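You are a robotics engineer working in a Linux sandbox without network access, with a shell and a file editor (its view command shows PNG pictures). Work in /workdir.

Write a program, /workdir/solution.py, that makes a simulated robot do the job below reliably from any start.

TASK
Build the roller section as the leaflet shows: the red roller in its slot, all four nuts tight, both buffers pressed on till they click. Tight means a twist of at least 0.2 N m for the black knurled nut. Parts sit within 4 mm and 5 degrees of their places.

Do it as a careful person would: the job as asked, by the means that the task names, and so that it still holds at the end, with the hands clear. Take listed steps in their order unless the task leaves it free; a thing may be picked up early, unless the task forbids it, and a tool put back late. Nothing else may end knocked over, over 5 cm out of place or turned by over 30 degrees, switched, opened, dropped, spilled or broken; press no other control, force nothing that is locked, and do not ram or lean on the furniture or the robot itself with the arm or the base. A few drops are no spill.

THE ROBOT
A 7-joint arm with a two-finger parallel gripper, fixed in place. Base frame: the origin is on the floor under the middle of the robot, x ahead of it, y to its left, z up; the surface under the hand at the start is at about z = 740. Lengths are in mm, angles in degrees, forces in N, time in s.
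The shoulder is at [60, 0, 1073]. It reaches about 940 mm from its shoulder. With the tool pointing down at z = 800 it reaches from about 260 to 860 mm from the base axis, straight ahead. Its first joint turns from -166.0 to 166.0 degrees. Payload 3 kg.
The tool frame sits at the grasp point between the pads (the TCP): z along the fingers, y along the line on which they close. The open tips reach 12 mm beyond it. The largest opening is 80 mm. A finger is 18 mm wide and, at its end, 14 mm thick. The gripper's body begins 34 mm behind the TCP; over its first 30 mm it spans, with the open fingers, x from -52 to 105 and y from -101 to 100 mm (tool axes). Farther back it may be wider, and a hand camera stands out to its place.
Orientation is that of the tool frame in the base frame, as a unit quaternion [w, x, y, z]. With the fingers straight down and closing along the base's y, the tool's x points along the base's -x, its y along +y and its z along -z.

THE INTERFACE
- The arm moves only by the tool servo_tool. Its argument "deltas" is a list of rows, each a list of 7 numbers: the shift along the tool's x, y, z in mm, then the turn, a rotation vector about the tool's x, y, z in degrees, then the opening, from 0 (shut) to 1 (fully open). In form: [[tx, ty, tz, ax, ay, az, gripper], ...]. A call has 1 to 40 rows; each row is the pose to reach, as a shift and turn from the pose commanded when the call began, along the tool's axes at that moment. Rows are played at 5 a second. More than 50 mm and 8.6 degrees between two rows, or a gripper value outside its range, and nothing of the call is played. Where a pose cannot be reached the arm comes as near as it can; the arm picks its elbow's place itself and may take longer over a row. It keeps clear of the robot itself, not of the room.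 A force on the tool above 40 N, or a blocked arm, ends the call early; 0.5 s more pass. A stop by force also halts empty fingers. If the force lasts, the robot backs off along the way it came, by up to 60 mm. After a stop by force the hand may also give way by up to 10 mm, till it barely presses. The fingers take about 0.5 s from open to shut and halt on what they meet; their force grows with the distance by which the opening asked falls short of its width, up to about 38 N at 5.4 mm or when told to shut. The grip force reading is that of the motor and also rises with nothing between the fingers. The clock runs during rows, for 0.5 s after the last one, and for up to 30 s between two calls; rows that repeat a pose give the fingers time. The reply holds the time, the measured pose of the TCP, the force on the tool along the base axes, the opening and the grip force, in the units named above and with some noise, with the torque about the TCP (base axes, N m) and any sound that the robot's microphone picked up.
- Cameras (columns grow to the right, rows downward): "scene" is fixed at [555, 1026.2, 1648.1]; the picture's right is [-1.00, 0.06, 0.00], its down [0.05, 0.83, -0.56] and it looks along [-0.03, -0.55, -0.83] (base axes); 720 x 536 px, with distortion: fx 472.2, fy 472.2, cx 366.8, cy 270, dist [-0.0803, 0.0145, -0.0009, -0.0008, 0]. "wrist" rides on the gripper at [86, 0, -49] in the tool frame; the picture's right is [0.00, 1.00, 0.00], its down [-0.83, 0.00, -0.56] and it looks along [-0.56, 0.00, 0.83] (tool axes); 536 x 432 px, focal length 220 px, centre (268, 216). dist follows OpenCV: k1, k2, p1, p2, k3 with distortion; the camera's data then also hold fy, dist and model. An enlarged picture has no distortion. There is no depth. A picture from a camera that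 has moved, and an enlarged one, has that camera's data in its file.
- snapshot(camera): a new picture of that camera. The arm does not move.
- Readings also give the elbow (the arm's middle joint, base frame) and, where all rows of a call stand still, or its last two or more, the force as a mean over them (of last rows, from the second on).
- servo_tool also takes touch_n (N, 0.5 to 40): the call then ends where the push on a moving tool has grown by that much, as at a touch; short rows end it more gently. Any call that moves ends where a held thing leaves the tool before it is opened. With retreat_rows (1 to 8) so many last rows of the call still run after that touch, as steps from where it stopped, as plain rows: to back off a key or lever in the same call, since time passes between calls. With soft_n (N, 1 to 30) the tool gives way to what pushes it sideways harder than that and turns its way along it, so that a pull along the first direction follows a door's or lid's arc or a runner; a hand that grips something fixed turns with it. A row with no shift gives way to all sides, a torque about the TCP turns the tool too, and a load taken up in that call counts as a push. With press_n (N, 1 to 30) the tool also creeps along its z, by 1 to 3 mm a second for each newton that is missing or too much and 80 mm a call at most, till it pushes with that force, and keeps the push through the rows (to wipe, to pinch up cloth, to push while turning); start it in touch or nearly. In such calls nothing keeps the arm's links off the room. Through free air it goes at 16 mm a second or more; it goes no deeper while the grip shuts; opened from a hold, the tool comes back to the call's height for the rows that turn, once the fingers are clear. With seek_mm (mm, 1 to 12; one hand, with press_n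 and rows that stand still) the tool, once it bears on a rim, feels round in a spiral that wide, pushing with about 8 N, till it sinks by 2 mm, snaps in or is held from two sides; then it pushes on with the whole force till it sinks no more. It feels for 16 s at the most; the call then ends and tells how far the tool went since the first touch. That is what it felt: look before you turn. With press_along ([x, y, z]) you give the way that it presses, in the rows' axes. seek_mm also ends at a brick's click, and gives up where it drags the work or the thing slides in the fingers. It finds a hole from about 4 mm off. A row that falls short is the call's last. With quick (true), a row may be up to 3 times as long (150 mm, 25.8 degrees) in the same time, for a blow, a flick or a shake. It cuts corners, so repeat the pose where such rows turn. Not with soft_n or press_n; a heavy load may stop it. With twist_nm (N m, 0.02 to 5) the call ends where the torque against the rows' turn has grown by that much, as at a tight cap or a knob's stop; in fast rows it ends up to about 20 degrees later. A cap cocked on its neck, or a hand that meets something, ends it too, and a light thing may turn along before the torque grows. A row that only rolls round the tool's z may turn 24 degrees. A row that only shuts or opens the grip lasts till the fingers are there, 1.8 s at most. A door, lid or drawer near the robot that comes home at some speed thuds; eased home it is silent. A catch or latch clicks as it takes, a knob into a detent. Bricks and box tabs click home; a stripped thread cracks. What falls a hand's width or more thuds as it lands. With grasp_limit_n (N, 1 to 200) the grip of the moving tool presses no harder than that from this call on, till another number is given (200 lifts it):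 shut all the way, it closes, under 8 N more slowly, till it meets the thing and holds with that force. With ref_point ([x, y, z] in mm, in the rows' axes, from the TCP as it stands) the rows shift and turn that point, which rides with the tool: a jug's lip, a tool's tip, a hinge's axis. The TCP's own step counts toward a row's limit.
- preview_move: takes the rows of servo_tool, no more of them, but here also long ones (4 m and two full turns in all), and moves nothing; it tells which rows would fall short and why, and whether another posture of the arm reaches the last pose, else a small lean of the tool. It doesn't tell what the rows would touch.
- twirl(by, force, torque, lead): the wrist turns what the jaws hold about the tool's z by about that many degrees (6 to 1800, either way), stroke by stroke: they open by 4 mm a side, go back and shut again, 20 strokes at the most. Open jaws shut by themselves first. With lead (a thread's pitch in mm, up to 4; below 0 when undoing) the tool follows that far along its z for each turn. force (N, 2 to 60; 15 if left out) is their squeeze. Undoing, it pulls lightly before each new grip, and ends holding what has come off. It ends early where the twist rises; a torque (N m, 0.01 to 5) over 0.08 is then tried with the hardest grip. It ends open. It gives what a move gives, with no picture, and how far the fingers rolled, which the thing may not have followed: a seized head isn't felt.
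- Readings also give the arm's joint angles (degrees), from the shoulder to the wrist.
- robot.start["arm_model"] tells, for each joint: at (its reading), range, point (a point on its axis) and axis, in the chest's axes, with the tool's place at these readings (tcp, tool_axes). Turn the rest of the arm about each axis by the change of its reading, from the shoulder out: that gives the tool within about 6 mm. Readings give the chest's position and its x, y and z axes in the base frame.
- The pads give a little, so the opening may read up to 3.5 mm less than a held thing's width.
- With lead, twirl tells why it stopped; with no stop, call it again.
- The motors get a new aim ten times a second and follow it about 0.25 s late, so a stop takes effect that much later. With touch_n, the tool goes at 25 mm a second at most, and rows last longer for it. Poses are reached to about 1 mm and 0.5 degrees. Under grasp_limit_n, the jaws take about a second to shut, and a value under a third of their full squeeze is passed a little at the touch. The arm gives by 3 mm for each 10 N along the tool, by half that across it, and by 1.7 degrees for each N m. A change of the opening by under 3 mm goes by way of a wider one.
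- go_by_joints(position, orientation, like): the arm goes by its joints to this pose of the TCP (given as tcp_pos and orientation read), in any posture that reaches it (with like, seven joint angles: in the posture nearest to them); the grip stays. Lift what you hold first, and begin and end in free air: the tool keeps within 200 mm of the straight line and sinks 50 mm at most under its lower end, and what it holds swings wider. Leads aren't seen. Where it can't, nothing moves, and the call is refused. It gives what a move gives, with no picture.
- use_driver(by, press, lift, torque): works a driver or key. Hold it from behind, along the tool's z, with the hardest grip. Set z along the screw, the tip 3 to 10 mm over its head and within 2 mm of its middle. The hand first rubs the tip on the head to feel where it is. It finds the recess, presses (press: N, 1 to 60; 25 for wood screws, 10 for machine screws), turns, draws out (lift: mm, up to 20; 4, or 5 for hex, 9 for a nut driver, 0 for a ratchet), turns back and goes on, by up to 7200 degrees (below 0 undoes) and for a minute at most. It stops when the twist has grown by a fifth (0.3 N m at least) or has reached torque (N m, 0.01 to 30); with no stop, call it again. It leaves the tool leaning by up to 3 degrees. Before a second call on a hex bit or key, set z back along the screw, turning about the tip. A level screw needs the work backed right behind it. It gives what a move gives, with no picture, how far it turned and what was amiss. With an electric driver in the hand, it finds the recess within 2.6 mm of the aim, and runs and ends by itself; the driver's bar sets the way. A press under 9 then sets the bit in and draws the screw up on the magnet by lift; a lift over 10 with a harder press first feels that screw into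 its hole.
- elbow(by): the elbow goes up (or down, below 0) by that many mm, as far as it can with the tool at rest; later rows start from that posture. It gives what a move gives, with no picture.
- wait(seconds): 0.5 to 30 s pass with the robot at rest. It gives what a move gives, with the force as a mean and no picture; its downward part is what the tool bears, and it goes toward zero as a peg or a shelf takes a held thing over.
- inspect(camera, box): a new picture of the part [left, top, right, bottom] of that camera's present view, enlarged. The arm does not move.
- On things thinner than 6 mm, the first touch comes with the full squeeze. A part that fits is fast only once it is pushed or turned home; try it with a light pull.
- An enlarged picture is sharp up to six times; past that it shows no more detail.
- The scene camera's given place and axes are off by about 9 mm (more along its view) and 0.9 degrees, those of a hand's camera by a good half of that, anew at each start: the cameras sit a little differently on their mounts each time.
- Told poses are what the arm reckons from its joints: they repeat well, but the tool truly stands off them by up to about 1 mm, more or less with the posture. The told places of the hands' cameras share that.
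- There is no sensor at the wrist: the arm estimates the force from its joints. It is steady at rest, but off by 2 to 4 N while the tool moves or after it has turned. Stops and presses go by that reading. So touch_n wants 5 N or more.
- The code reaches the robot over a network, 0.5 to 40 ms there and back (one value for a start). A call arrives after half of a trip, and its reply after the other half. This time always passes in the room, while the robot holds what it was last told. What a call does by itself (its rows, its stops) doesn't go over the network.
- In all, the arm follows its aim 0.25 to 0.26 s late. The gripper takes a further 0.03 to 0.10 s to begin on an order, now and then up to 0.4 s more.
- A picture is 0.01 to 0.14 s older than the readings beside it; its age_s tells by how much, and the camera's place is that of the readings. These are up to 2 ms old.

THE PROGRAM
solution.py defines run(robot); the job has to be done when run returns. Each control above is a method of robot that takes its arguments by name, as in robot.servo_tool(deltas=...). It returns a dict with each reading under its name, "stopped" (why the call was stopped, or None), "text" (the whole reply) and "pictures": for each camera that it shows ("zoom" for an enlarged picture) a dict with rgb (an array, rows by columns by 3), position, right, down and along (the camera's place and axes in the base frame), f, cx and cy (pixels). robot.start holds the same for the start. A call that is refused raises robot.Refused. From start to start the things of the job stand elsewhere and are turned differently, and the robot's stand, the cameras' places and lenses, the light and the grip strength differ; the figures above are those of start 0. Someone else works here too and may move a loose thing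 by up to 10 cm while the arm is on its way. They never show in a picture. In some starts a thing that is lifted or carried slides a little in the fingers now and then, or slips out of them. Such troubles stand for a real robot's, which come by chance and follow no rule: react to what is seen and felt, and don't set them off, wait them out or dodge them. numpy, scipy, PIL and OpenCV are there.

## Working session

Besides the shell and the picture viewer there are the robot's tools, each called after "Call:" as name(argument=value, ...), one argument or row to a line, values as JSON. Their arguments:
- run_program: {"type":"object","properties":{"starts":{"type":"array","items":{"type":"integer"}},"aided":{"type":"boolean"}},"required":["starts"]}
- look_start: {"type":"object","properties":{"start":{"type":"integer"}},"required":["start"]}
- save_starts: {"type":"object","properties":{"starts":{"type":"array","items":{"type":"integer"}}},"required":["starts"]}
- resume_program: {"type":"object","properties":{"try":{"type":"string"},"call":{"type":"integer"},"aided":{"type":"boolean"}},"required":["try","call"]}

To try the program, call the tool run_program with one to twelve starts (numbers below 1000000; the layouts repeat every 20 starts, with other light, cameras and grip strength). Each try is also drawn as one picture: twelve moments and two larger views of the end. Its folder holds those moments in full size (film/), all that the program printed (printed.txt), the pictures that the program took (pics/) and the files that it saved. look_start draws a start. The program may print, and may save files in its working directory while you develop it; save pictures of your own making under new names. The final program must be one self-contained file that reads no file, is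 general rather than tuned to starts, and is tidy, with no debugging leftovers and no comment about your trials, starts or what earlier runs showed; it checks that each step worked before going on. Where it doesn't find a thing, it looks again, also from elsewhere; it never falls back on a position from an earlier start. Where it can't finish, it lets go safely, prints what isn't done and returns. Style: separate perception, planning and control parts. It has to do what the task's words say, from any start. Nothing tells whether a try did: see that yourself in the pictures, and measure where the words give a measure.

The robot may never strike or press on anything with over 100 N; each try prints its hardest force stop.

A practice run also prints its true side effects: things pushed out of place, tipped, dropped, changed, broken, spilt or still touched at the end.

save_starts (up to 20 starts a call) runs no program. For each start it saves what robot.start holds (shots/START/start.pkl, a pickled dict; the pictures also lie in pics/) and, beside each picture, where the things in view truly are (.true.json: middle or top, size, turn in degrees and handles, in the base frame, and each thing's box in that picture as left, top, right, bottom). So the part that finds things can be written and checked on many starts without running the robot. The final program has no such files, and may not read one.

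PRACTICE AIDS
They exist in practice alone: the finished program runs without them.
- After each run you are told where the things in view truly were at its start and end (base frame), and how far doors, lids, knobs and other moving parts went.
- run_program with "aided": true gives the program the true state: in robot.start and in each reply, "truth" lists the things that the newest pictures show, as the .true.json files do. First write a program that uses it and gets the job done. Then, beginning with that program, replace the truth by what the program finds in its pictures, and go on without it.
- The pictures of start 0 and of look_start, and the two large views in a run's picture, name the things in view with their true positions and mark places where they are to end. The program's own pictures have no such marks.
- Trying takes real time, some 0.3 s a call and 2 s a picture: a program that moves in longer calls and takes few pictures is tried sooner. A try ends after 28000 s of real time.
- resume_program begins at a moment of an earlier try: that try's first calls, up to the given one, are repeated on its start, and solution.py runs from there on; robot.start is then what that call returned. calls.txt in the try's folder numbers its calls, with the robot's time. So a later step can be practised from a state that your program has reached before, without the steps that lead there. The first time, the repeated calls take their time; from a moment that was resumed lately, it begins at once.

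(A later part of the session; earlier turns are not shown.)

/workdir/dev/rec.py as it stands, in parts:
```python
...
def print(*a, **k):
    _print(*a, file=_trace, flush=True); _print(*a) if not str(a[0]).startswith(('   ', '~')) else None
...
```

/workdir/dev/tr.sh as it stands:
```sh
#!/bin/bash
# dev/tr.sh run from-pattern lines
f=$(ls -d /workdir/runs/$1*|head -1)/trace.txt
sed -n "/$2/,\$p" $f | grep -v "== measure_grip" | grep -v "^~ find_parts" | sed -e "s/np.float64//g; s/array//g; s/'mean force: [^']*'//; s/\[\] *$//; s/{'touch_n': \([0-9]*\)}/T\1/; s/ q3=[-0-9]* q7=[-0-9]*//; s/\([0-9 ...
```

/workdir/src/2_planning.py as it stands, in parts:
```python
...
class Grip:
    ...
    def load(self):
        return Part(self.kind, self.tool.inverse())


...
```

Call:
run_program(
  starts=[21,22,23,24,25,26,27,28],
)

```text
start 21: the program ran to its end; ended at 272 s after 134 calls; force stops 0; side effects: none; picture: runs/035_start21/film.png
truly, at the start (base frame, mm): grey drum roller middle [555.0, -428.0, 770.0], turned 90.0 degrees; grey drum roller middle [555.0, -292.0, 770.0], turned 90.0 degrees; grey drum roller middle [705.0, -464.0, 770.0], turned 90.0 degrees; red brake roller middle [555.0, -360.0, 770.0], turned 90.0 degrees; grey drum roller middle [705.0, -396.0, 770.0], turned 90.0 degrees; blue keeper bar middle [591.0, 23.0, 758.0], turned 87.0 degrees; blue keeper bar middle [535.0, 29.0, 758.0], turned 88.0 degrees; black knurled nut middle [754.0, 217.0, 753.0], turned 85.0 degrees; black knurled nut middle [729.0, 274.0, 753.0], turned 95.0 degrees; yellow end buffer middle [758.0, 325.0, 768.0], turned 81.0 degrees; black knurled nut middle [702.0, 206.0, 753.0], turned 91.0 degrees; black knurled nut middle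 [685.0, 260.0, 753.0], turned 90.0 degrees; yellow end buffer middle [692.0, 330.0, 768.0], turned 83.0 degrees; leaflet middle [392.0, -70.0, 873.0], turned 89.0 degrees
truly, at the end (base frame, mm): grey drum roller middle [555.0, -428.0, 770.0], turned 90.0 degrees; grey drum roller middle [555.0, -292.0, 770.0], turned 90.0 degrees; grey drum roller middle [705.0, -464.0, 770.0], turned 90.0 degrees; red brake roller middle [555.0, -360.0, 770.0], turned 90.0 degrees; grey drum roller middle [705.0, -396.0, 770.0], turned 90.0 degrees; blue keeper bar middle [591.0, 23.0, 758.0], turned 87.0 degrees; blue keeper bar middle [535.0, 29.0, 758.0], turned 88.0 degrees; black knurled nut middle [754.0, 217.0, 753.0], turned 85.0 degrees; black knurled nut middle [729.0, 274.0, 753.0], turned 95.0 degrees; yellow end buffer middle [324.0, -438.0, 752.0], turned -119.0 degrees; black knurled nut middle [702.0, 206.0, 753.0], turned 91.0 degrees; black knurled nut middle [685.0, 260.0, 753.0], turned 90.0 degrees; yellow end buffer middle [724.0, 128.0, 810.0], turned 83.0 degrees; leaflet middle [392.0, -70.0, 873.0], turned 89.0 degrees
DROP buffer 1 at [757. 321. 804.]
buffer 1: a move was stopped: harness
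  found buffer frame [415.  13.  28.] axes up [0. 0. 1.] seen 1.00
buffer 2: there is no clear way for the arm
buffer 2: there is no clear way for the arm
buffer 2: there is no clear way for the arm
buffer 2: there is no clear way for the arm
buffer 2: there is no clear way for the arm
buffer 2: there is no clear way for the arm
Stopped: buffer 2 could not be fitted. Not done: buffer 2.
real time 314.70567774772644

start 22: the program ran to its end; ended at 420 s after 175 calls; force stops 0; side effects: none; picture: runs/035_start22/film.png
truly, at the start (base frame, mm): grey drum roller middle [695.0, 90.0, 770.0], turned 135.0 degrees; grey drum roller middle [599.0, 186.0, 770.0], turned 135.0 degrees; grey drum roller middle [827.0, 170.0, 770.0], turned 135.0 degrees; red brake roller middle [647.0, 138.0, 770.0], turned 135.0 degrees; grey drum roller middle [779.0, 218.0, 770.0], turned 135.0 degrees; blue keeper bar middle [427.0, 415.0, 758.0], turned 130.0 degrees; blue keeper bar middle [393.0, 379.0, 758.0], turned 135.0 degrees; black knurled nut middle [381.0, 650.0, 753.0], turned 132.0 degrees; black knurled nut middle [354.0, 690.0, 753.0], turned 141.0 degrees; yellow end buffer middle [303.0, 749.0, 768.0], turned 134.0 degrees; black knurled nut middle [340.0, 629.0, 753.0], turned 135.0 degrees; black knurled nut middle [301.0, 668.0, 753.0], turned 135.0 degrees; yellow end buffer middle [253.0, 695.0, 768.0], turned 133.0 degrees; leaflet middle [333.0, 219.0, 873.0], turned 134.0 degrees
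truly, at the end (base frame, mm): grey drum roller middle [695.0, 90.0, 770.0], turned 135.0 degrees; grey drum roller middle [599.0, 186.0, 770.0], turned 135.0 degrees; grey drum roller middle [827.0, 170.0, 770.0], turned 135.0 degrees; red brake roller middle [647.0, 138.0, 770.0], turned 135.0 degrees; grey drum roller middle [779.0, 218.0, 770.0], turned 135.0 degrees; blue keeper bar middle [426.0, 415.0, 758.0], turned 130.0 degrees; blue keeper bar middle [393.0, 379.0, 758.0], turned 135.0 degrees; black knurled nut middle [379.0, 653.0, 753.0], turned 134.0 degrees; black knurled nut middle [355.0, 689.0, 753.0], turned 141.0 degrees; yellow end buffer middle [391.0, 606.0, 752.0], turned -45.0 degrees; black knurled nut middle [340.0, 629.0, 753.0], turned 135.0 degrees; black knurled nut middle [301.0, 668.0, 753.0], turned 135.0 degrees; yellow end buffer middle [421.0, 602.0, 810.0], turned 133.0 degrees; leaflet middle [333.0, 219.0, 873.0], turned 134.0 degrees
DROP buffer 1 at [349. 693. 812.]
buffer 1: a move was stopped: harness
  found buffer frame [397.  34.  28.] axes up [0. 0. 1.] seen 0.98
DROP buffer 2 at [349. 559. 855.]
buffer 2: a move was stopped: harness
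  found buffer frame [237.   1.  12.] axes up [-0.  1. -0.] seen 0.89
buffer 2: the hand has no room to take the buffer
  found buffer frame [237.   1.  12.] axes up [ 0.  1. -0.] seen 0.89
buffer 2: the hand has no room to take the buffer
  found buffer frame [237.   0.  13.] axes up [-0.  1. -0.] seen 0.98
buffer 2: the hand has no room to take the buffer
  found buffer frame [238.   1.  13.] axes up [-0.  1.  0.] seen 0.94
buffer 2: the hand has no room to take the buffer
  found buffer frame [238.   1.  12.] axes up [-0.  1. -0.] seen 0.84
buffer 2: the hand has no room to take the buffer
Stopped: buffer 2 could not be fitted. Not done: buffer 2.
real time 462.5086636543274

start 23: the program ran to its end; ended at 433 s after 170 calls; force stops 0; side effects: none; picture: runs/035_start23/film.png
truly, at the start (base frame, mm): grey drum roller middle [695.0, 90.0, 770.0], turned 135.0 degrees; grey drum roller middle [599.0, 186.0, 770.0], turned 135.0 degrees; grey drum roller middle [827.0, 170.0, 770.0], turned 135.0 degrees; red brake roller middle [647.0, 138.0, 770.0], turned 135.0 degrees; grey drum roller middle [779.0, 218.0, 770.0], turned 135.0 degrees; blue keeper bar middle [436.0, 429.0, 758.0], turned 135.0 degrees; blue keeper bar middle [387.0, 369.0, 758.0], turned 135.0 degrees; black knurled nut middle [383.0, 671.0, 753.0], turned 135.0 degrees; black knurled nut middle [359.0, 709.0, 753.0], turned 135.0 degrees; yellow end buffer middle [320.0, 747.0, 768.0], turned 132.0 degrees; black knurled nut middle [337.0, 612.0, 753.0], turned 137.0 degrees; black knurled nut middle [294.0, 684.0, 753.0], turned 136.0 degrees; yellow end buffer middle [273.0, 730.0, 768.0], turned 131.0 degrees; leaflet middle [297.0, 271.0, 873.0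], turned 134.0 degrees
truly, at the end (base frame, mm): grey drum roller middle [695.0, 90.0, 770.0], turned 135.0 degrees; grey drum roller middle [599.0, 186.0, 770.0], turned 135.0 degrees; grey drum roller middle [827.0, 170.0, 770.0], turned 135.0 degrees; red brake roller middle [647.0, 138.0, 770.0], turned 135.0 degrees; grey drum roller middle [779.0, 218.0, 770.0], turned 135.0 degrees; blue keeper bar middle [436.0, 429.0, 758.0], turned 135.0 degrees; blue keeper bar middle [387.0, 369.0, 758.0], turned 135.0 degrees; black knurled nut middle [384.0, 670.0, 753.0], turned 135.0 degrees; black knurled nut middle [359.0, 709.0, 753.0], turned 135.0 degrees; yellow end buffer middle [395.0, 576.0, 810.0], turned 16.0 degrees; black knurled nut middle [337.0, 612.0, 753.0], turned 137.0 degrees; black knurled nut middle [294.0, 684.0, 753.0], turned 136.0 degrees; yellow end buffer middle [422.0, 602.0, 810.0], turned 130.0 degrees
DROP buffer 1 at [373. 673. 811.]
buffer 1: a move was stopped: harness
  found buffer frame [409.  -4.  28.] axes up [0. 0. 1.] seen 1.00
DROP buffer 2 at [523. -75. 818.]
buffer 2: a move was stopped: harness
buffer 2: no loose buffer is in sight
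  found buffer frame [-342.  396.   12.] axes up [-0.  1. -0.] seen 0.96
buffer 2: there is no clear way for the arm
The roller section is built.
real time 498.2998585700989

start 24: the program ran to its end; ended at 409 s after 154 calls; force stops 0; side effects: none; picture: runs/035_start24/film.png
truly, at the start (base frame, mm): grey drum roller middle [695.0, 90.0, 770.0], turned 135.0 degrees; grey drum roller middle [599.0, 186.0, 770.0], turned 135.0 degrees; grey drum roller middle [827.0, 170.0, 770.0], turned 135.0 degrees; red brake roller middle [647.0, 138.0, 770.0], turned 135.0 degrees; grey drum roller middle [779.0, 218.0, 770.0], turned 135.0 degrees; blue keeper bar middle [417.0, 445.0, 758.0], turned 132.0 degrees; blue keeper bar middle [361.0, 390.0, 758.0], turned 132.0 degrees; black knurled nut middle [383.0, 671.0, 753.0], turned 135.0 degrees; black knurled nut middle [341.0, 695.0, 753.0], turned 124.0 degrees; yellow end buffer middle [320.0, 748.0, 768.0], turned 138.0 degrees; black knurled nut middle [355.0, 623.0, 753.0], turned 135.0 degrees; black knurled nut middle [301.0, 668.0, 753.0], turned 135.0 degrees; yellow end buffer middle [272.0, 717.0, 768.0], turned 136.0 degrees; leaflet middle [340.0, 220.0, 873.0], turned 135.0 degrees
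truly, at the end (base frame, mm): grey drum roller middle [695.0, 90.0, 770.0], turned 135.0 degrees; grey drum roller middle [599.0, 186.0, 770.0], turned 135.0 degrees; grey drum roller middle [827.0, 170.0, 770.0], turned 135.0 degrees; red brake roller middle [647.0, 138.0, 770.0], turned 135.0 degrees; grey drum roller middle [779.0, 218.0, 770.0], turned 135.0 degrees; blue keeper bar middle [417.0, 445.0, 758.0], turned 132.0 degrees; blue keeper bar middle [361.0, 390.0, 758.0], turned 132.0 degrees; black knurled nut middle [383.0, 671.0, 753.0], turned 135.0 degrees; black knurled nut middle [340.0, 695.0, 753.0], turned 124.0 degrees; yellow end buffer middle [454.0, 559.0, 758.0], turned 38.0 degrees; black knurled nut middle [355.0, 623.0, 753.0], turned 135.0 degrees; black knurled nut middle [301.0, 668.0, 753.0], turned 135.0 degrees; yellow end buffer middle [421.0, 602.0, 810.0], turned 136.0 degrees; leaflet middle [340.0, 220.0, 873.0], turned 135.0 degrees
DROP buffer 1 at [381. 661. 811.]
buffer 1: a move was stopped: harness
  found buffer frame [399.   5.  28.] axes up [0. 0. 1.] seen 1.00
DROP buffer 2 at [394. 567. 862.]
buffer 2: a move was stopped: harness
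  found buffer frame [159. -11.  18.] axes up [-0. -1.  0.] seen 0.97
buffer 2: the hand has no room to take the buffer
  found buffer frame [159. -11.  18.] axes up [-0. -1. -0.] seen 0.95
buffer 2: the hand has no room to take the buffer
  found buffer frame [159. -11.  19.] axes up [-0. -1.  0.] seen 0.95
buffer 2: the hand has no room to take the buffer
  found buffer frame [158. -11.  19.] axes up [-0. -1. -0.] seen 0.95
buffer 2: the hand has no room to take the buffer
  found buffer frame [159. -11.  18.] axes up [-0. -1.  0.] seen 0.96
buffer 2: the hand has no room to take the buffer
Stopped: buffer 2 could not be fitted. Not done: buffer 2.
real time 493.0067262649536

start 25: the program ran to its end; ended at 245 s after 124 calls; force stops 0; side effects: none; picture: runs/035_start25/film.png
truly, at the start (base frame, mm): grey drum roller middle [695.0, 90.0, 770.0], turned 135.0 degrees; grey drum roller middle [599.0, 186.0, 770.0], turned 135.0 degrees; grey drum roller middle [827.0, 170.0, 770.0], turned 135.0 degrees; red brake roller middle [647.0, 138.0, 770.0], turned 135.0 degrees; grey drum roller middle [779.0, 218.0, 770.0], turned 135.0 degrees; blue keeper bar middle [436.0, 417.0, 758.0], turned 138.0 degrees; blue keeper bar middle [393.0, 373.0, 758.0], turned 135.0 degrees; black knurled nut middle [383.0, 671.0, 753.0], turned 135.0 degrees; black knurled nut middle [337.0, 727.0, 753.0], turned 131.0 degrees; yellow end buffer middle [289.0, 743.0, 768.0], turned 131.0 degrees; black knurled nut middle [340.0, 629.0, 753.0], turned 135.0 degrees; black knurled nut middle [301.0, 668.0, 753.0], turned 135.0 degrees; yellow end buffer middle [274.0, 700.0, 768.0], turned 139.0 degrees; leaflet middle [340.0, 220.0, 873.0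], turned 135.0 degrees
truly, at the end (base frame, mm): grey drum roller middle [695.0, 90.0, 770.0], turned 135.0 degrees; grey drum roller middle [599.0, 186.0, 770.0], turned 135.0 degrees; grey drum roller middle [827.0, 170.0, 770.0], turned 135.0 degrees; red brake roller middle [647.0, 138.0, 770.0], turned 135.0 degrees; grey drum roller middle [779.0, 218.0, 770.0], turned 135.0 degrees; blue keeper bar middle [436.0, 417.0, 758.0], turned 138.0 degrees; blue keeper bar middle [393.0, 373.0, 758.0], turned 135.0 degrees; black knurled nut middle [383.0, 671.0, 753.0], turned 135.0 degrees; black knurled nut middle [337.0, 727.0, 753.0], turned 131.0 degrees; yellow end buffer middle [422.0, 602.0, 810.0], turned 80.0 degrees; black knurled nut middle [340.0, 628.0, 753.0], turned 135.0 degrees; black knurled nut middle [301.0, 668.0, 753.0], turned 135.0 degrees; yellow end buffer middle [395.0, 576.0, 810.0], turned 71.0 degrees; leaflet middle [340.0, 220.0, 873.0], turned 135.0 degrees
DROP buffer 1 at [350. 678. 807.]
buffer 1: a move was stopped: harness
  found buffer frame [324. -11.  29.] axes up [0. 0. 1.] seen 1.00
DROP buffer 2 at [354. 618. 833.]
buffer 2: a move was stopped: harness
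  found buffer frame [285.  18.  40.] axes up [-0. -0.  1.] seen 1.00
The roller section is built.
real time 260.7244231700897

start 26: the program ran to its end; ended at 267 s after 121 calls; force stops 0; side effects: none; picture: runs/035_start26/film.png
truly, at the start (base frame, mm): grey drum roller middle [695.0, 90.0, 770.0], turned 135.0 degrees; grey drum roller middle [599.0, 186.0, 770.0], turned 135.0 degrees; grey drum roller middle [827.0, 170.0, 770.0], turned 135.0 degrees; red brake roller middle [647.0, 138.0, 770.0], turned 135.0 degrees; grey drum roller middle [779.0, 218.0, 770.0], turned 135.0 degrees; blue keeper bar middle [430.0, 416.0, 758.0], turned 135.0 degrees; blue keeper bar middle [391.0, 377.0, 758.0], turned 135.0 degrees; black knurled nut middle [386.0, 687.0, 753.0], turned 133.0 degrees; black knurled nut middle [332.0, 723.0, 753.0], turned 133.0 degrees; yellow end buffer middle [290.0, 757.0, 768.0], turned 135.0 degrees; black knurled nut middle [357.0, 629.0, 753.0], turned 130.0 degrees; black knurled nut middle [315.0, 651.0, 753.0], turned 145.0 degrees; yellow end buffer middle [258.0, 693.0, 768.0], turned 149.0 degrees; leaflet middle [304.0, 253.0, 873.0], turned 137.0 degrees
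truly, at the end (base frame, mm): grey drum roller middle [695.0, 90.0, 770.0], turned 135.0 degrees; grey drum roller middle [599.0, 186.0, 770.0], turned 135.0 degrees; grey drum roller middle [827.0, 170.0, 770.0], turned 135.0 degrees; red brake roller middle [647.0, 138.0, 770.0], turned 135.0 degrees; grey drum roller middle [779.0, 218.0, 770.0], turned 135.0 degrees; blue keeper bar middle [430.0, 416.0, 758.0], turned 135.0 degrees; blue keeper bar middle [391.0, 377.0, 758.0], turned 135.0 degrees; black knurled nut middle [386.0, 687.0, 753.0], turned 133.0 degrees; black knurled nut middle [333.0, 723.0, 753.0], turned 133.0 degrees; yellow end buffer middle [522.0, -97.0, 752.0], turned -102.0 degrees; black knurled nut middle [357.0, 629.0, 753.0], turned 130.0 degrees; black knurled nut middle [315.0, 651.0, 753.0], turned 145.0 degrees; yellow end buffer middle [422.0, 602.0, 810.0], turned 148.0 degrees; leaflet middle [304.0, 253.0, 873.0], turned 137.0 degrees
DROP buffer 1 at [321. 722. 811.]
buffer 1: a move was stopped: harness
  found buffer frame [393.  32.  26.] axes up [-0. -0.  1.] seen 0.99
buffer 2: there is no clear way for the arm
buffer 2: there is no clear way for the arm
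buffer 2: there is no clear way for the arm
buffer 2: there is no clear way for the arm
buffer 2: there is no clear way for the arm
buffer 2: there is no clear way for the arm
Stopped: buffer 2 could not be fitted. Not done: buffer 2.
real time 294.86207342147827

start 27: the program ran to its end; ended at 446 s after 190 calls; force stops 0; side effects: none; picture: runs/035_start27/film.png
truly, at the start (base frame, mm): grey drum roller middle [555.0, -428.0, 770.0], turned 90.0 degrees; grey drum roller middle [555.0, -292.0, 770.0], turned 90.0 degrees; grey drum roller middle [705.0, -464.0, 770.0], turned 90.0 degrees; red brake roller middle [555.0, -360.0, 770.0], turned 90.0 degrees; grey drum roller middle [705.0, -396.0, 770.0], turned 90.0 degrees; blue keeper bar middle [589.0, -9.0, 758.0], turned 90.0 degrees; blue keeper bar middle [513.0, 21.0, 744.0], turned 91.0 degrees; black knurled nut middle [728.0, 214.0, 753.0], turned 95.0 degrees; black knurled nut middle [745.0, 260.0, 753.0], turned 90.0 degrees; yellow end buffer middle [759.0, 325.0, 768.0], turned 90.0 degrees; black knurled nut middle [685.0, 204.0, 753.0], turned 90.0 degrees; black knurled nut middle [685.0, 260.0, 753.0], turned 90.0 degrees; yellow end buffer middle [698.0, 306.0, 768.0], turned 112.0 degrees; leaflet middle [388.0, -67.0, 873.0], turned 90.0 degrees
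truly, at the end (base frame, mm): grey drum roller middle [555.0, -428.0, 770.0], turned 90.0 degrees; grey drum roller middle [555.0, -292.0, 770.0], turned 90.0 degrees; grey drum roller middle [705.0, -464.0, 770.0], turned 90.0 degrees; red brake roller middle [555.0, -360.0, 770.0], turned 90.0 degrees; grey drum roller middle [705.0, -396.0, 770.0], turned 90.0 degrees; blue keeper bar middle [589.0, -9.0, 758.0], turned 90.0 degrees; blue keeper bar middle [513.0, 21.0, 744.0], turned 91.0 degrees; black knurled nut middle [728.0, 214.0, 753.0], turned 95.0 degrees; black knurled nut middle [746.0, 259.0, 753.0], turned 90.0 degrees; yellow end buffer middle [724.0, 128.0, 810.0], turned 88.0 degrees; black knurled nut middle [685.0, 204.0, 753.0], turned 90.0 degrees; black knurled nut middle [685.0, 260.0, 753.0], turned 90.0 degrees; yellow end buffer middle [686.0, 128.0, 810.0], turned 65.0 degrees; leaflet middle [390.0, -68.0, 873.0], turned 90.0 degrees
DROP buffer 1 at [731. 170. 851.]
buffer 1: a move was stopped: harness
  found buffer frame [247. -28.  23.] axes up [0.38 0.   0.92] seen 0.97
DROP buffer 2 at [696. 261. 811.]
buffer 2: a move was stopped: harness
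  found buffer frame [375.  -8.  19.] axes up [-0.  1. -0.] seen 0.97
buffer 2: the hand has no room to take the buffer
  found buffer frame [375.  -8.  19.] axes up [ 0.  1. -0.] seen 0.96
buffer 2: a move was stopped: stopped in row 31: the arm was blocked (forearm on something outside); the commanded pose is now the measured one
buffer 2: the buffer sits badly in the fingers
  found buffer frame [373. -10.  19.] axes up [-0.  1. -0.] seen 0.97
  found buffer frame [421. 160.  12.] axes up [-0.  1.  0.] seen 0.95
The roller section is built.
real time 467.1563241481781

start 28: the program ran to its end; ended at 419 s after 178 calls; force stops 0; side effects: none; picture: runs/035_start28/film.png
truly, at the start (base frame, mm): grey drum roller middle [695.0, 90.0, 770.0], turned 135.0 degrees; grey drum roller middle [599.0, 186.0, 770.0], turned 135.0 degrees; grey drum roller middle [827.0, 170.0, 770.0], turned 135.0 degrees; red brake roller middle [647.0, 138.0, 770.0], turned 135.0 degrees; grey drum roller middle [779.0, 218.0, 770.0], turned 135.0 degrees; blue keeper bar middle [422.0, 417.0, 758.0], turned 132.0 degrees; blue keeper bar middle [392.0, 369.0, 758.0], turned 136.0 degrees; black knurled nut middle [368.0, 661.0, 753.0], turned 129.0 degrees; black knurled nut middle [343.0, 711.0, 753.0], turned 135.0 degrees; yellow end buffer middle [297.0, 729.0, 768.0], turned 138.0 degrees; black knurled nut middle [336.0, 613.0, 753.0], turned 129.0 degrees; black knurled nut middle [315.0, 679.0, 753.0], turned 137.0 degrees; yellow end buffer middle [261.0, 708.0, 768.0], turned 135.0 degrees; leaflet middle [297.0, 258.0, 873.0], turned 134.0 degrees
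truly, at the end (base frame, mm): grey drum roller middle [695.0, 90.0, 770.0], turned 135.0 degrees; grey drum roller middle [599.0, 186.0, 770.0], turned 135.0 degrees; grey drum roller middle [827.0, 170.0, 770.0], turned 135.0 degrees; red brake roller middle [647.0, 138.0, 770.0], turned 135.0 degrees; grey drum roller middle [779.0, 218.0, 770.0], turned 135.0 degrees; blue keeper bar middle [422.0, 417.0, 758.0], turned 132.0 degrees; blue keeper bar middle [392.0, 369.0, 758.0], turned 136.0 degrees; black knurled nut middle [369.0, 662.0, 753.0], turned 130.0 degrees; black knurled nut middle [343.0, 711.0, 753.0], turned 135.0 degrees; yellow end buffer middle [422.0, 602.0, 810.0], turned 139.0 degrees; black knurled nut middle [336.0, 613.0, 753.0], turned 129.0 degrees; black knurled nut middle [315.0, 679.0, 753.0], turned 137.0 degrees; yellow end buffer middle [395.0, 576.0, 810.0], turned 55.0 degrees; leaflet middle [230.0, 293.0, 873.0], turned 129.0 degrees
DROP buffer 1 at [381. 645. 830.]
buffer 1: a move was stopped: harness
  found buffer frame [285. -21.  38.] axes up [ 0. -0.  1.] seen 0.99
DROP buffer 2 at [282. 688. 804.]
buffer 2: a move was stopped: harness
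  found buffer frame [378.  19.  22.] axes up [-0.  1. -0.] seen 0.96
buffer 2: the buffer sits badly in the fingers
  found buffer frame [379.  18.  20.] axes up [-0.  1. -0.] seen 0.97
  found buffer frame [-353.  401.   13.] axes up [ 0.  1. -0.] seen 0.97
The roller section is built.
real time 428.4974558353424
```

```bash
cd /workdir && cat > dev/slips.py <<'E'
import pickle,glob,numpy as np,os
n=0
for f in sorted(glob.glob('/workdir/runs/*/log.pkl')):
    try: log=pickle.load(open(f,'rb'))
    except Exception as e: continue
    t0=None
    for i,(name,kw,r) in enumerate(log):
        if 'tcp_pos' not in r: continue
        if name=='servo_tool' and kw.get('grasp_limit_n')==200 and kw['deltas'][-1][6]==0 and r['gripper_width']>5 and len(kw['deltas'])==3:
            t0=(i,r['clock'],np.array(r['tcp_pos']),r['gripper_width'])
        if r.get('stopped') and 'held thing left' in r['stopped'] and t0:
            print(os.path.basename(os.path.dirname(f)),'call',i,'(+%d)'%(i-t0[0]),'w %.0f'%t0[3],'dt %.1f'%(r['clock']-t0[1]),'d',(np.array(r['tcp_pos'])-t0[2]).round(), 'rows',len(kw.get('deltas',[])),r['stopped'][:18], 'thud' if 'thud' in r['text'] else '')
E
python3 dev/slips.py; dev/tr.sh 035_start28 "DROP buffer 2" 200 | grep -v "nut\|roller\|bar" | cut -c1-150 | sed -n 18,75p
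```

```text
~ measure buffer [278.86 692.29 761.71] x[-0.18 -0.98 -0. ] z[-0.98 0.18 -0. ] seen 0.96 (0.1s)
 found buffer frame [378. 19. 22.] axes up [-0. 1. -0.] seen 0.96
~ plan_pick tool [271.91 693.6 768.78] yaw/lean ((349.37), ([ -8.29, -44.23, 0. ])) open 40.0 w 24 (0.3s)
 #102 servo n=15 p=[223.6, 702.6, 818.7] F=[-2.4, 0.5, 2.6] M=0.03 w=79.7 t=216.4 
 #103 servo n=6 T10 p=[255.2, 696.5, 786.1] F=[0.9, 0.0, 0.6] M=-0.04 w=39.7 t=219.1 
~ last look [-0.49 0.51 -1.41]
 #105 servo n=10 T7 p=[270.9, 693.6, 767.6] F=[-0.2, -0.7, 0.6] M=0.06 w=39.7 t=221.7 
 #106 servo n=3 {'grasp_limit_n': 200} p=[271.0, 693.7, 767.5] F=[-0.4, -1.2, 0.3] M=0.01 w=23.0 t=223.1 
 #107 servo n=6 p=[271.0, 694.1, 792.4] F=[-0.4, -0.1, -0.2] M=-0.13 w=23.0 t=224.8 
~ == place buffer 2 real 255
 #108 servo n=17 p=[394.8, 568.8, 855.2] F=[1.2, -0.2, -4.7] M=0.2 w=23.0 t=230.2 
 #109 elbow n=0 {'by': 64.43} p=[394.8, 568.8, 855.1] F=[1.4, -0.4, -4.0] M=0.23 w=23.0 t=233.7 ['out of reach, approached as far as the arm can: row 
 #110 servo n=5 T10 p=[395.1, 569.0, 843.1] F=[-0.1, -0.6, -0.6] M=-0.05 w=23.0 t=235.2 
 #111 servo n=3 p=[395.0, 568.6, 842.8] F=[0.1, -0.6, -0.7] M=-0.08 w=23.0 t=236.3 
~ measure_grip (([ 0.18, -0.8 , 11.6 ]), ([ -0.46, -48.58, -0.2 ]), 'part', ([395.76, 576.77, 834.36]))
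~ == put_back real 266
 #113 servo n=17 p=[271.3, 693.2, 837.2] F=[-1.7, 0.3, 3.6] M=-0.26 w=23.0 t=241.6 
 #114 elbow n=0 {'by': 12.93} p=[270.8, 693.3, 838.0] F=[-1.8, 0.1, 3.4] M=-0.16 w=23.0 t=242.7 
 #115 servo n=27 T7 p=[271.2, 693.7, 767.7] F=[0.3, -0.4, 0.6] M=0.11 w=23.0 t=248.6 
 #116 servo n=3 {'grasp_limit_n': 200} p=[271.3, 694.0, 767.2] F=[0.2, -0.7, 0.4] M=0.06 w=33.0 t=249.9 
 #117 servo n=10 p=[271.6, 693.7, 826.9] F=[-0.4, 0.0, 0.9] M=-0.11 w=33.0 t=252.5 
buffer 2: the buffer sits badly in the fingers
~ == recover real 278
 #118 servo n=3 {'grasp_limit_n': 200} p=[271.6, 693.7, 826.7] F=[-0.4, -0.2, 0.9] M=-0.14 w=33.0 t=253.6 
 #119 servo n=8 T25 p=[271.6, 693.8, 870.2] F=[0.1, 0.0, -0.3] M=-0.07 w=33.0 t=256.3 
~ state 119
~ == fetch buffer 2 real 279
~ == survey real 279
 #120 servo n=19 p=[566.1, 444.6, 1079.7] F=[1.7, -0.2, -4.3] M=0.4 w=33.0 t=260.7 
 #122 servo n=9 p=[755.1, 270.0, 1079.2] F=[2.8, -0.6, -4.6] M=0.33 w=33.0 t=263.1 
 #124 servo n=17 p=[316.1, 611.2, 1080.5] F=[1.9, -0.2, -3.8] M=0.21 w=33.0 t=267.1 
~ find_leaflet (([364.66, 324.13, 739.8 ]), (134.30)) (3.5s)
~ buffer [278.9 693.26 759.9 ] x[-0.19 -0.98 -0. ] z[-0.98 0.19 -0.01] seen 0.93 (11.4s)
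~ plan_pick None (0.5s)
 #127 servo n=21 p=[319.6, 702.5, 875.4] F=[2.6, -0.3, -4.2] M=0.38 w=80.0 t=287.1 
 #129 servo n=6 p=[271.6, 686.8, 875.0] F=[1.8, -0.4, -3.9] M=0.3 w=80.0 t=288.9 
~ measure buffer [278.6 693.63 760.08] x[-0.2 -0.98 -0. ] z[-0.98 0.2 -0. ] seen 0.97 (0.2s)
 found buffer frame [379. 18. 20.] axes up [-0. 1. -0.] seen 0.97
~ plan_pick None (0.3s)
~ plan_pick tool [518.18 -94.74 758.78] yaw/lean ((360.49), ([ 0.39, -45. , 0. ])) open 40.0 w 24 (0.2s)
~ plan_pick tool [518.77 -91.85 758.78] yaw/lean ((336.49), ([-17.95, -41.27, 0. ])) open 40.0 w 24 (0.2s)
 #131 servo n=9 p=[279.3, 693.7, 835.5] F=[2.2, -1.7, -3.6] M=0.28 w=80.0 t=293.3 
 #132 servo n=6 T10 p=[278.3, 694.2, 789.3] F=[0.4, 1.1, -0.1] M=0.25 w=40.0 t=295.9 
~ last look [ 0.12 -0.01 -0.07]
 #134 servo n=10 T7 p=[279.4, 693.6, 765.2] F=[-0.4, -0.5, 0.1] M=-0.18 w=40.0 t=298.6 
 #135 servo n=3 {'grasp_limit_n': 200} p=[279.4, 693.5, 765.2] F=[-0.2, -0.8, 0.3] M=-0.2 w=23.0 t=299.9 
 #136 servo n=6 p=[279.5, 694.2, 789.6] F=[-0.4, 0.6, -1.0] M=-0.38 w=23.0 t=301.6 
 #137 servo n=40 p=[571.3, 319.7, 818.2] F=[-0.5, 1.1, -0.5] M=-0.26 w=23.0 t=317.9 
 #138 servo n=30 p=[525.2, -94.2, 786.7] F=[-0.5, 1.1, -0.4] M=-0.34 w=23.0 t=324.5 
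 #139 servo n=5 T10 p=[526.1, -94.7, 774.5] F=[-0.1, -0.4, -0.4] M=0.07 w=23.0 t=326.0 
 #140 servo n=3 p=[526.2, -94.7, 774.6] F=[-0.2, -0.4, -0.5] M=0.07 w=23.0 t=327.2 
 #141 servo n=3 p=[525.4, -94.3, 774.8] F=[-0.7, -0.2, -0.4] M=0.01 w=23.0 t=328.3 
~ measure_grip (([-0.44, -0.12, 4.24]), ([ 0.09, -91.5 , 0.04]), 'part', ([525.09, -94.16, 770.2 ]))
 #143 servo n=3 p=[525.8, -94.4, 773.5] F=[-0.5, -0.9, -0.4] M=0.12 w=23.0 t=329.5 
 #144 servo n=13 T7 p=[525.7, -95.0, 757.3] F=[-0.5, 0.4, 1.3] M=0.08 w=23.0 t=332.5 ["stopped in row 12: the force on the tool changed by as much as 
 #145 servo n=3 {'grasp_limit_n': 200} p=[525.7, -95.0, 757.3] F=[-0.2, 0.5, 0.6] M=0.05 w=33.0 t=333.8 
 #146 servo n=10 p=[525.8, -95.2, 817.1] F=[0.7, -0.6, 0.0] M=-0.14 w=33.0 t=336.4 
~ state 146Traceback (most recent call last):
  File "/workdir/dev/slips.py", line 7, in <module>
    for i,(name,kw,r) in enumerate(log):
          ^^^^^^^^^^^
ValueError: too many values to unpack (expected 3)
```

```bash
cd /workdir && sed -i 's/for i,(name,kw,r) in enumerate(log):/for i,(name,kw,r,*_) in enumerate(log):/; s/        if .tcp_pos. not in r: continue/        if not isinstance(r,dict) or "tcp_pos" not in r: continue/' dev/slips.py && python3 dev/slips.py;  dev/tr.sh 035_start28 "state 146" 200 | grep -v "nut\|roller\|bar" | cut -c1-150 | head -40
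```

```text
027_start44 call 674 (+3) w 22 dt 5.7 d [  79. -112.  101.] rows 10 stopped in row 8:  thud
027_start58 call 62 (+2) w 73 dt 3.9 d [ 0.  0. 85.] rows 6 stopped in row 6:  
027_start58 call 125 (+3) w 73 dt 6.3 d [-79. 202.  86.] rows 17 stopped in row 10: 
027_start60 call 41 (+3) w 73 dt 6.6 d [-176.  176.   86.] rows 13 stopped in row 12: 
027_start60 call 305 (+2) w 25 dt 3.5 d [ 0. -0. 83.] rows 7 stopped in row 7:  
032_start25 call 130 (+2) w 73 dt 8.3 d [-54.  56.  24.] rows 24 stopped in row 8:  
033_start24 call 124 (+2) w 73 dt 10.7 d [-190.  191.   52.] rows 30 stopped in row 21: 
033_start25 call 85 (+2) w 68 dt 10.8 d [114. -62.  10.] rows 40 stopped in row 30: 
033_start26 call 228 (+2) w 73 dt 6.1 d [-86.  86.  67.] rows 13 stopped in row 13: 
034_start24 call 190 (+1) w 73 dt 2.7 d [ 0.  0. 25.] rows 6 stopped in row 6:  
034_start25 call 144 (+2) w 73 dt 4.9 d [-29. 172.  59.] rows 16 stopped in row 13: 
034_start26 call 183 (+1) w 73 dt 2.5 d [ 0.  0. 25.] rows 6 stopped in row 6:  
034_start27 call 79 (+1) w 73 dt 2.2 d [ 0.  0. 25.] rows 6 stopped in row 6:  
~ state 146
~ == fetch buffer 2 real 367
~ plan_pick tool [518.33 -93.26 758.78] yaw/lean ((348.49), ([ -8.97, -44.1 , 0. ])) open 40.0 w 24 (0.2s)
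 #147 servo n=12 p=[582.5, -39.2, 867.1] F=[0.0, 0.6, 1.0] M=-0.07 w=80.0 t=339.6 
 #149 servo n=6 p=[517.9, -101.7, 866.4] F=[-0.4, 0.5, -0.4] M=-0.11 w=80.0 t=341.4 
~ measure buffer [525.43 -94.65 752.53] x[-0.2 -0.98 0. ] z[-0.98 0.2 -0. ] seen 0.97 (0.1s)
 found buffer frame [-353. 401. 13.] axes up [ 0. 1. -0.] seen 0.97
~ plan_pick tool [518.5 -93.25 759.6 ] yaw/lean ((348.61), ([ -8.88, -44.11, 0. ])) open 40.0 w 24 (0.2s)
 #151 servo n=15 p=[469.8, -83.1, 808.5] F=[-1.7, 0.1, 3.9] M=0.0 w=80.0 t=347.9 
 #152 elbow n=0 {'by': 72.57} p=[470.1, -83.6, 808.7] F=[-1.5, 0.5, 3.7] M=-0.19 w=80.0 t=348.7 ['out of reach, approached as far as the arm can: row 
 #153 servo n=6 T10 p=[501.5, -89.9, 776.7] F=[0.8, 0.4, 0.4] M=0.0 w=40.0 t=351.4 
~ last look [-0.06 0.05 -0.22]
 #155 servo n=10 T7 p=[518.4, -93.8, 759.1] F=[0.0, -1.5, -0.2] M=0.13 w=40.0 t=354.1 
 #156 servo n=3 {'grasp_limit_n': 200} p=[518.3, -93.8, 759.2] F=[-0.2, -1.3, -0.1] M=0.13 w=23.0 t=355.4 
 #157 servo n=6 p=[518.0, -93.0, 784.2] F=[0.3, -0.7, -1.0] M=-0.12 w=23.0 t=357.1 
~ == place buffer 2 real 378
 #158 servo n=40 p=[542.7, 284.4, 798.4] F=[-0.7, -0.3, -1.6] M=0.02 w=23.0 t=376.4 ['the forearm leant on something, up to 8 N']
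 #159 servo n=40 p=[392.5, 569.8, 857.7] F=[-0.2, 0.3, -5.3] M=-0.14 w=23.0 t=384.9 
 #160 servo n=2 p=[392.5, 570.1, 854.6] F=[0.3, 0.1, -5.4] M=0.0 w=23.0 t=385.9 
 #161 elbow n=0 {'by': 186.51} p=[392.5, 569.9, 854.5] F=[0.8, -0.4, -4.4] M=0.06 w=23.0 t=387.7 
 #162 servo n=5 T10 p=[391.5, 569.3, 842.3] F=[0.3, 0.6, -0.3] M=0.0 w=23.0 t=389.2 
 #163 servo n=3 p=[391.5, 569.4, 842.4] F=[0.7, 0.7, 0.1] M=-0.13 w=23.0 t=390.4 
~ measure_grip (([-0.46, -0.13, 10.56]), ([ -0.1 , -46.74, 0. ]), 'part', ([395.64, 576.2 , 835.49]))
 #165 servo n=3 p=[391.2, 568.7, 842.4] F=[0.5, 0.1, 0.4] M=-0.09 w=23.0 t=391.6 
 #166 servo n=16 T7 p=[390.8, 568.7, 824.6] F=[-0.7, -0.5, -1.1] M=0.12 w=23.0 t=395.3 
 #167 servo n=3 {'grasp_limit_n': 200} p=[390.8, 568.7, 824.6] F=[-0.6, -0.4, -0.8] M=0.09 w=33.0 t=396.7 
 #168 servo n=10 p=[390.7, 568.4, 885.0] F=[-0.5, -0.4, -2.0] M=-0.06 w=33.0 t=399.2 
~ == press_home buffer 2 real 419
 #169 servo n=17 p=[395.3, 575.3, 887.0] F=[-1.1, -0.4, 0.2] M=0.22 w=33.0 t=403.3 
 #170 elbow n=0 {'by': 75.28} p=[394.7, 576.0, 887.1] F=[-0.9, 0.3, -0.4] M=0.2 w=33.0 t=405.0 
~ locate buffer (([-0.02, -0.06, -3.02]), ([ 0.33, -1.16, 0. ]), (1.0))
 #172 servo n=3 {'grasp_limit_n': 200} p=[395.2, 575.8, 887.0] F=[-0.9, 0.4, -0.8] M=0.17 w=0.0 t=406.4 
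 #173 servo n=10 T7 p=[395.3, 575.1, 853.7] F=[1.7, -0.1, 0.6] M=0.18 w=0.0 t=408.9 
 #174 servo n=14 T12 p=[395.6, 575.6, 842.8] F=[-0.5, -0.6, 1.2] M=-0.1 w=0.0 t=412.4 ['heard: snap', "stopped in row 14: the force on the tool change
 #175 servo n=6 p=[395.1, 576.2, 886.8] F=[-0.2, -1.1, 0.9] M=-0.35 w=0.0 t=414.2 
 #176 servo n=3 {'grasp_limit_n': 200} p=[395.1, 576.2, 886.8] F=[-0.1, -1.1, 1.1] M=-0.33 w=40.0 t=415.5 
~ locate buffer (([ 0.46, 0.17, -0.18]), ([ 0.38, -1.22, 0. ]), (1.0))
 #178 servo n=16 p=[566.4, 443.9, 1079.7] F=[-1.5, -0.1, -0.1] M=-0.14 w=40.0 t=419.4 
real time 428.49
```

```bash
cd /workdir && cat dev/load.py; cat dev/fp.py | head -30; ls runs/035_start28/*.pkl runs/035_start27/*.pkl; dev/tr.sh 035_start27 "DROP buffer 2" 200 | grep -B6 -A3 "arm was blocked" | cut -c1-170 | head -14
```

```text
import pickle,glob,cv2,os,sys,numpy as np
sys.path.insert(0,'/workdir/dev')
np.set_printoptions(precision=2,suppress=True,linewidth=200)
def src():
    g={}
    for f in sorted(glob.glob('/workdir/src/[0-9]*.py')): exec(compile(open(f).read(),f,'exec'),g)
    return g
def load(run):
    "log with the pictures put back"
    run=run if '/' in run else glob.glob(f'/workdir/runs/{run}*')[0]
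    log=pickle.load(open(run+'/log.pkl','rb'))
    files=sorted(glob.glob(run+'/pics/*.png'))
    files=[f for f in files if not os.path.basename(f).startswith('000')]
    n0=sum(len(r['pictures']) for _,_,r in log[1:]); files=files[len(files)-n0:]
    for k,p in log[0][2]['pictures'].items():
        f=f'{run}/pics/000_{k}.png'
        if os.path.exists(f): p['rgb']=cv2.imread(f)[...,::-1].copy()
    it=iter(files)
    for n,kw,r in log[1:]:
        for k,p in r['pictures'].items():
            f=next(it); assert f.endswith(k+'.png'),(f,k); p['rgb']=cv2.imread(f)[...,::-1].copy(); p['file']=f
    return log
G=src(); globals().update({k:v for k,v in G.items() if not k.startswith('__')})
def toolof(r):
    w,x,y,z=r['orientation']; return Pose(r['tcp_pos'],Rotation.from_quat([x,y,z,w]).as_matrix())
def trueframe(ang=135): return upright(turn(Z*(ang-90))@np.array([705,-85,740.]),ang)
def draw(view,items,reach=1.5,solids=(),up=1):
    "items: (pose,faces)"
    im=np.clip(view.rgb[...,::-1],0,255).astype(np.uint8).copy()
    if up!=1: im=cv2.resize(im,None,fx=up,fy=up)
    for pose,faces in items:
        t=Trace(view,pose,faces,solids,reach)
        pts=np.vstack([t.outline(pose,f)[0] for f in faces]); 
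        if len(pts):
            pts=pose(pts); pts=pts[view.shows(pts,solids)]
            for p in (view.project(pts)+.5)*up-.5: cv2.circle(im,tuple((p*16).astype(int)),12,(0,0,255),-1,cv2.LINE_AA,4)
        e=t.misfit(pose,0)
        for p,k in zip((t.targets+.5)*up-.5,e): cv2.circle(im,tuple((p*16).astype(int)),12,(0,255,0) if abs(k)<4 else (255,0,255),-1,cv2.LINE_AA,4)
    return im
def all_views(log,cams=None,bench=None):
    learn=cams is None
    if learn:
        cams={k:Camera(k,log[0][2]['pictures'][k]) for k in('scene','wrist')}; cams['wrist'].learn_mount(cams['wrist'].picture,toolof(log[0][2]))
    D={}; last=log[0][2]; tool=toolof(last)
    for i,(n,kw,r) in enumerate(log):
        if 'tcp_pos' in r: last=r; tool=toolof(r)
        if n in('snapshot','inspect'):
            cam=cams[kw['camera']]; pic=list(r['pictures'].values())[0]
            if cam.on_hand:
                if learn: cam.learn_mount(pic,toolof(last))
                tool=cam.tool_at(pic)
            hs=hand_solids(tool,last['gripper_width'])
            v=View(cam,pic,told_pose(pic), [hs[0]]+hs[-6:] if cam.name=='wrist' else hs)
            v.file=pic['file']; v.zoom=n=='inspect'; v.i=i; v.tool=tool; v.width=last['gripper_width']
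            if n=='snapshot': v.balance(bench)
            D[i]=v
    return cams,D
class _U(pickle.Unpickler):
    def persistent_load(s,n): return None if n=='REC' else G[n]
def state(run,n=None):
    "the Job's dict as saved at call n (default the last)"
    run=run if '/' in run else glob.glob(f'/workdir/runs/{run}*')[0]
    fs={int(f.split('_')[-1][:-4]):f for f in glob.glob(run+'/state_*.pkl')}
    n=max(k for k in fs if n is None or k<=n)
    import types
    return types.SimpleNamespace(**_U(open(fs[n],'rb')).load())
def replay(run,n=None):
    "state, views by call number (with the run's own calibration), log"
    st=state(run,n); log=load(run)
    _,D=all_views(log,{'scene':st.eyes.scene,'wrist':st.eyes.wrist},st.eyes.bench)
    return st,D,log
def sheet(ims,out='/tmp/a.png',cols=3,size=(536,432)):
    ims=[cv2.resize(i,size,interpolation=cv2.INTER_AREA) for i in ims]
    while len(ims)%cols: ims.append(0*ims[0])
    cv2.imwrite(out,np.vstack([np.hstack(ims[k:k+cols]) for k in range(0,len(ims),cols)]))
"offline: find_parts on the last survey of a run"
from load import *
import time
def last_survey(run,back=0):
    st,D,log=replay(run)
    sc=[i for i,v in D.items() if not v.camera.on_hand and not v.zoom]
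    i=sc[-1-back]; w=[k for k,v in D.items() if v.camera.on_hand and not v.zoom and k<i][-3:]
    return st,[D[k] for k in w+[i]],D,log
def go(a):
    run,kind,back=a
    st,views,D,log=last_survey(run,back); world=st.world; kind=G[kind]; world.phantoms=[]
    t=time.time()
    parts=find_parts(views,kind,kind.count-sum(p.kind is kind for p in world.fitted),Chart(world.frame,(620,400),3),world)
    return f'{run} {back} {time.time()-t:.1f}s '+' | '.join(f'{p.pose.p.round()} {heading(p.pose.x):.0f} up{(p.pose.R.T@Z).round(1)} {p.seen:.2f}' for p in parts)
if __name__=='__main__':
    from multiprocessing import Pool
    jobs=[(f'032_start{s}','GREY_ROLLER',b) for s in (21,22,24,25,27) for b in (0,1)]+[(f'031_start{s}','BUFFER',b) for s in (21,22,23,24,25,26,27,28) for b in (0,1)]
    with Pool(2) as p:
        for o in p.imap(go,jobs): print(o)
runs/035_start27/log.pkl
runs/035_start27/state_102.pkl
runs/035_start27/state_129.pkl
runs/035_start27/state_155.pkl
runs/035_start27/state_27.pkl
runs/035_start27/state_41.pkl
runs/035_start27/state_76.pkl
runs/035_start27/state_90.pkl
runs/035_start28/log.pkl
runs/035_start28/state_119.pkl
runs/035_start28/state_146.pkl
runs/035_start28/state_29.pkl
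runs/035_start28/state_43.pkl
runs/035_start28/state_76.pkl
runs/035_start28/state_90.pkl
 #115 servo n=6 T10 p=[703.6, 281.9, 790.8] F=[0.8, -0.3, 1.7] M=0.11 w=33.2 t=245.0 
~ last look [-0.09 0.19 -0.34]
 #117 servo n=10 T7 p=[710.0, 287.2, 768.4] F=[0.0, -0.2, -0.1] M=0.01 w=33.2 t=247.6 
 #118 servo n=3 {'grasp_limit_n': 200} p=[710.0, 287.2, 768.4] F=[-0.2, -0.2, -0.2] M=0.01 w=23.0 t=248.9 
 #119 servo n=6 p=[709.7, 287.5, 793.1] F=[-0.5, 0.3, -1.7] M=-0.15 w=23.0 t=250.6 
 #120 servo n=40 p=[608.8, -197.5, 812.2] F=[0.2, 1.6, -0.9] M=-0.05 w=23.0 t=271.1 
 #121 servo n=35 p=[325.8, -434.1, 894.1] F=[-2.2, 2.5, 2.1] M=0.16 w=23.0 t=277.8 ['the forearm leant on something, up to 48 N', 'stops so far: 1', 'stopped in row 31: t
buffer 2: a move was stopped: stopped in row 31: the arm was blocked (forearm on something outside); the commanded pose is now the measured one
~ == recover real 325
 #122 servo n=3 {'grasp_limit_n': 200} p=[326.0, -434.1, 894.6] F=[-2.0, 2.5, 2.2] M=0.13 w=23.0 t=278.9 [, 'stops so far: 1']
~ == place buffer 2 real 326
```

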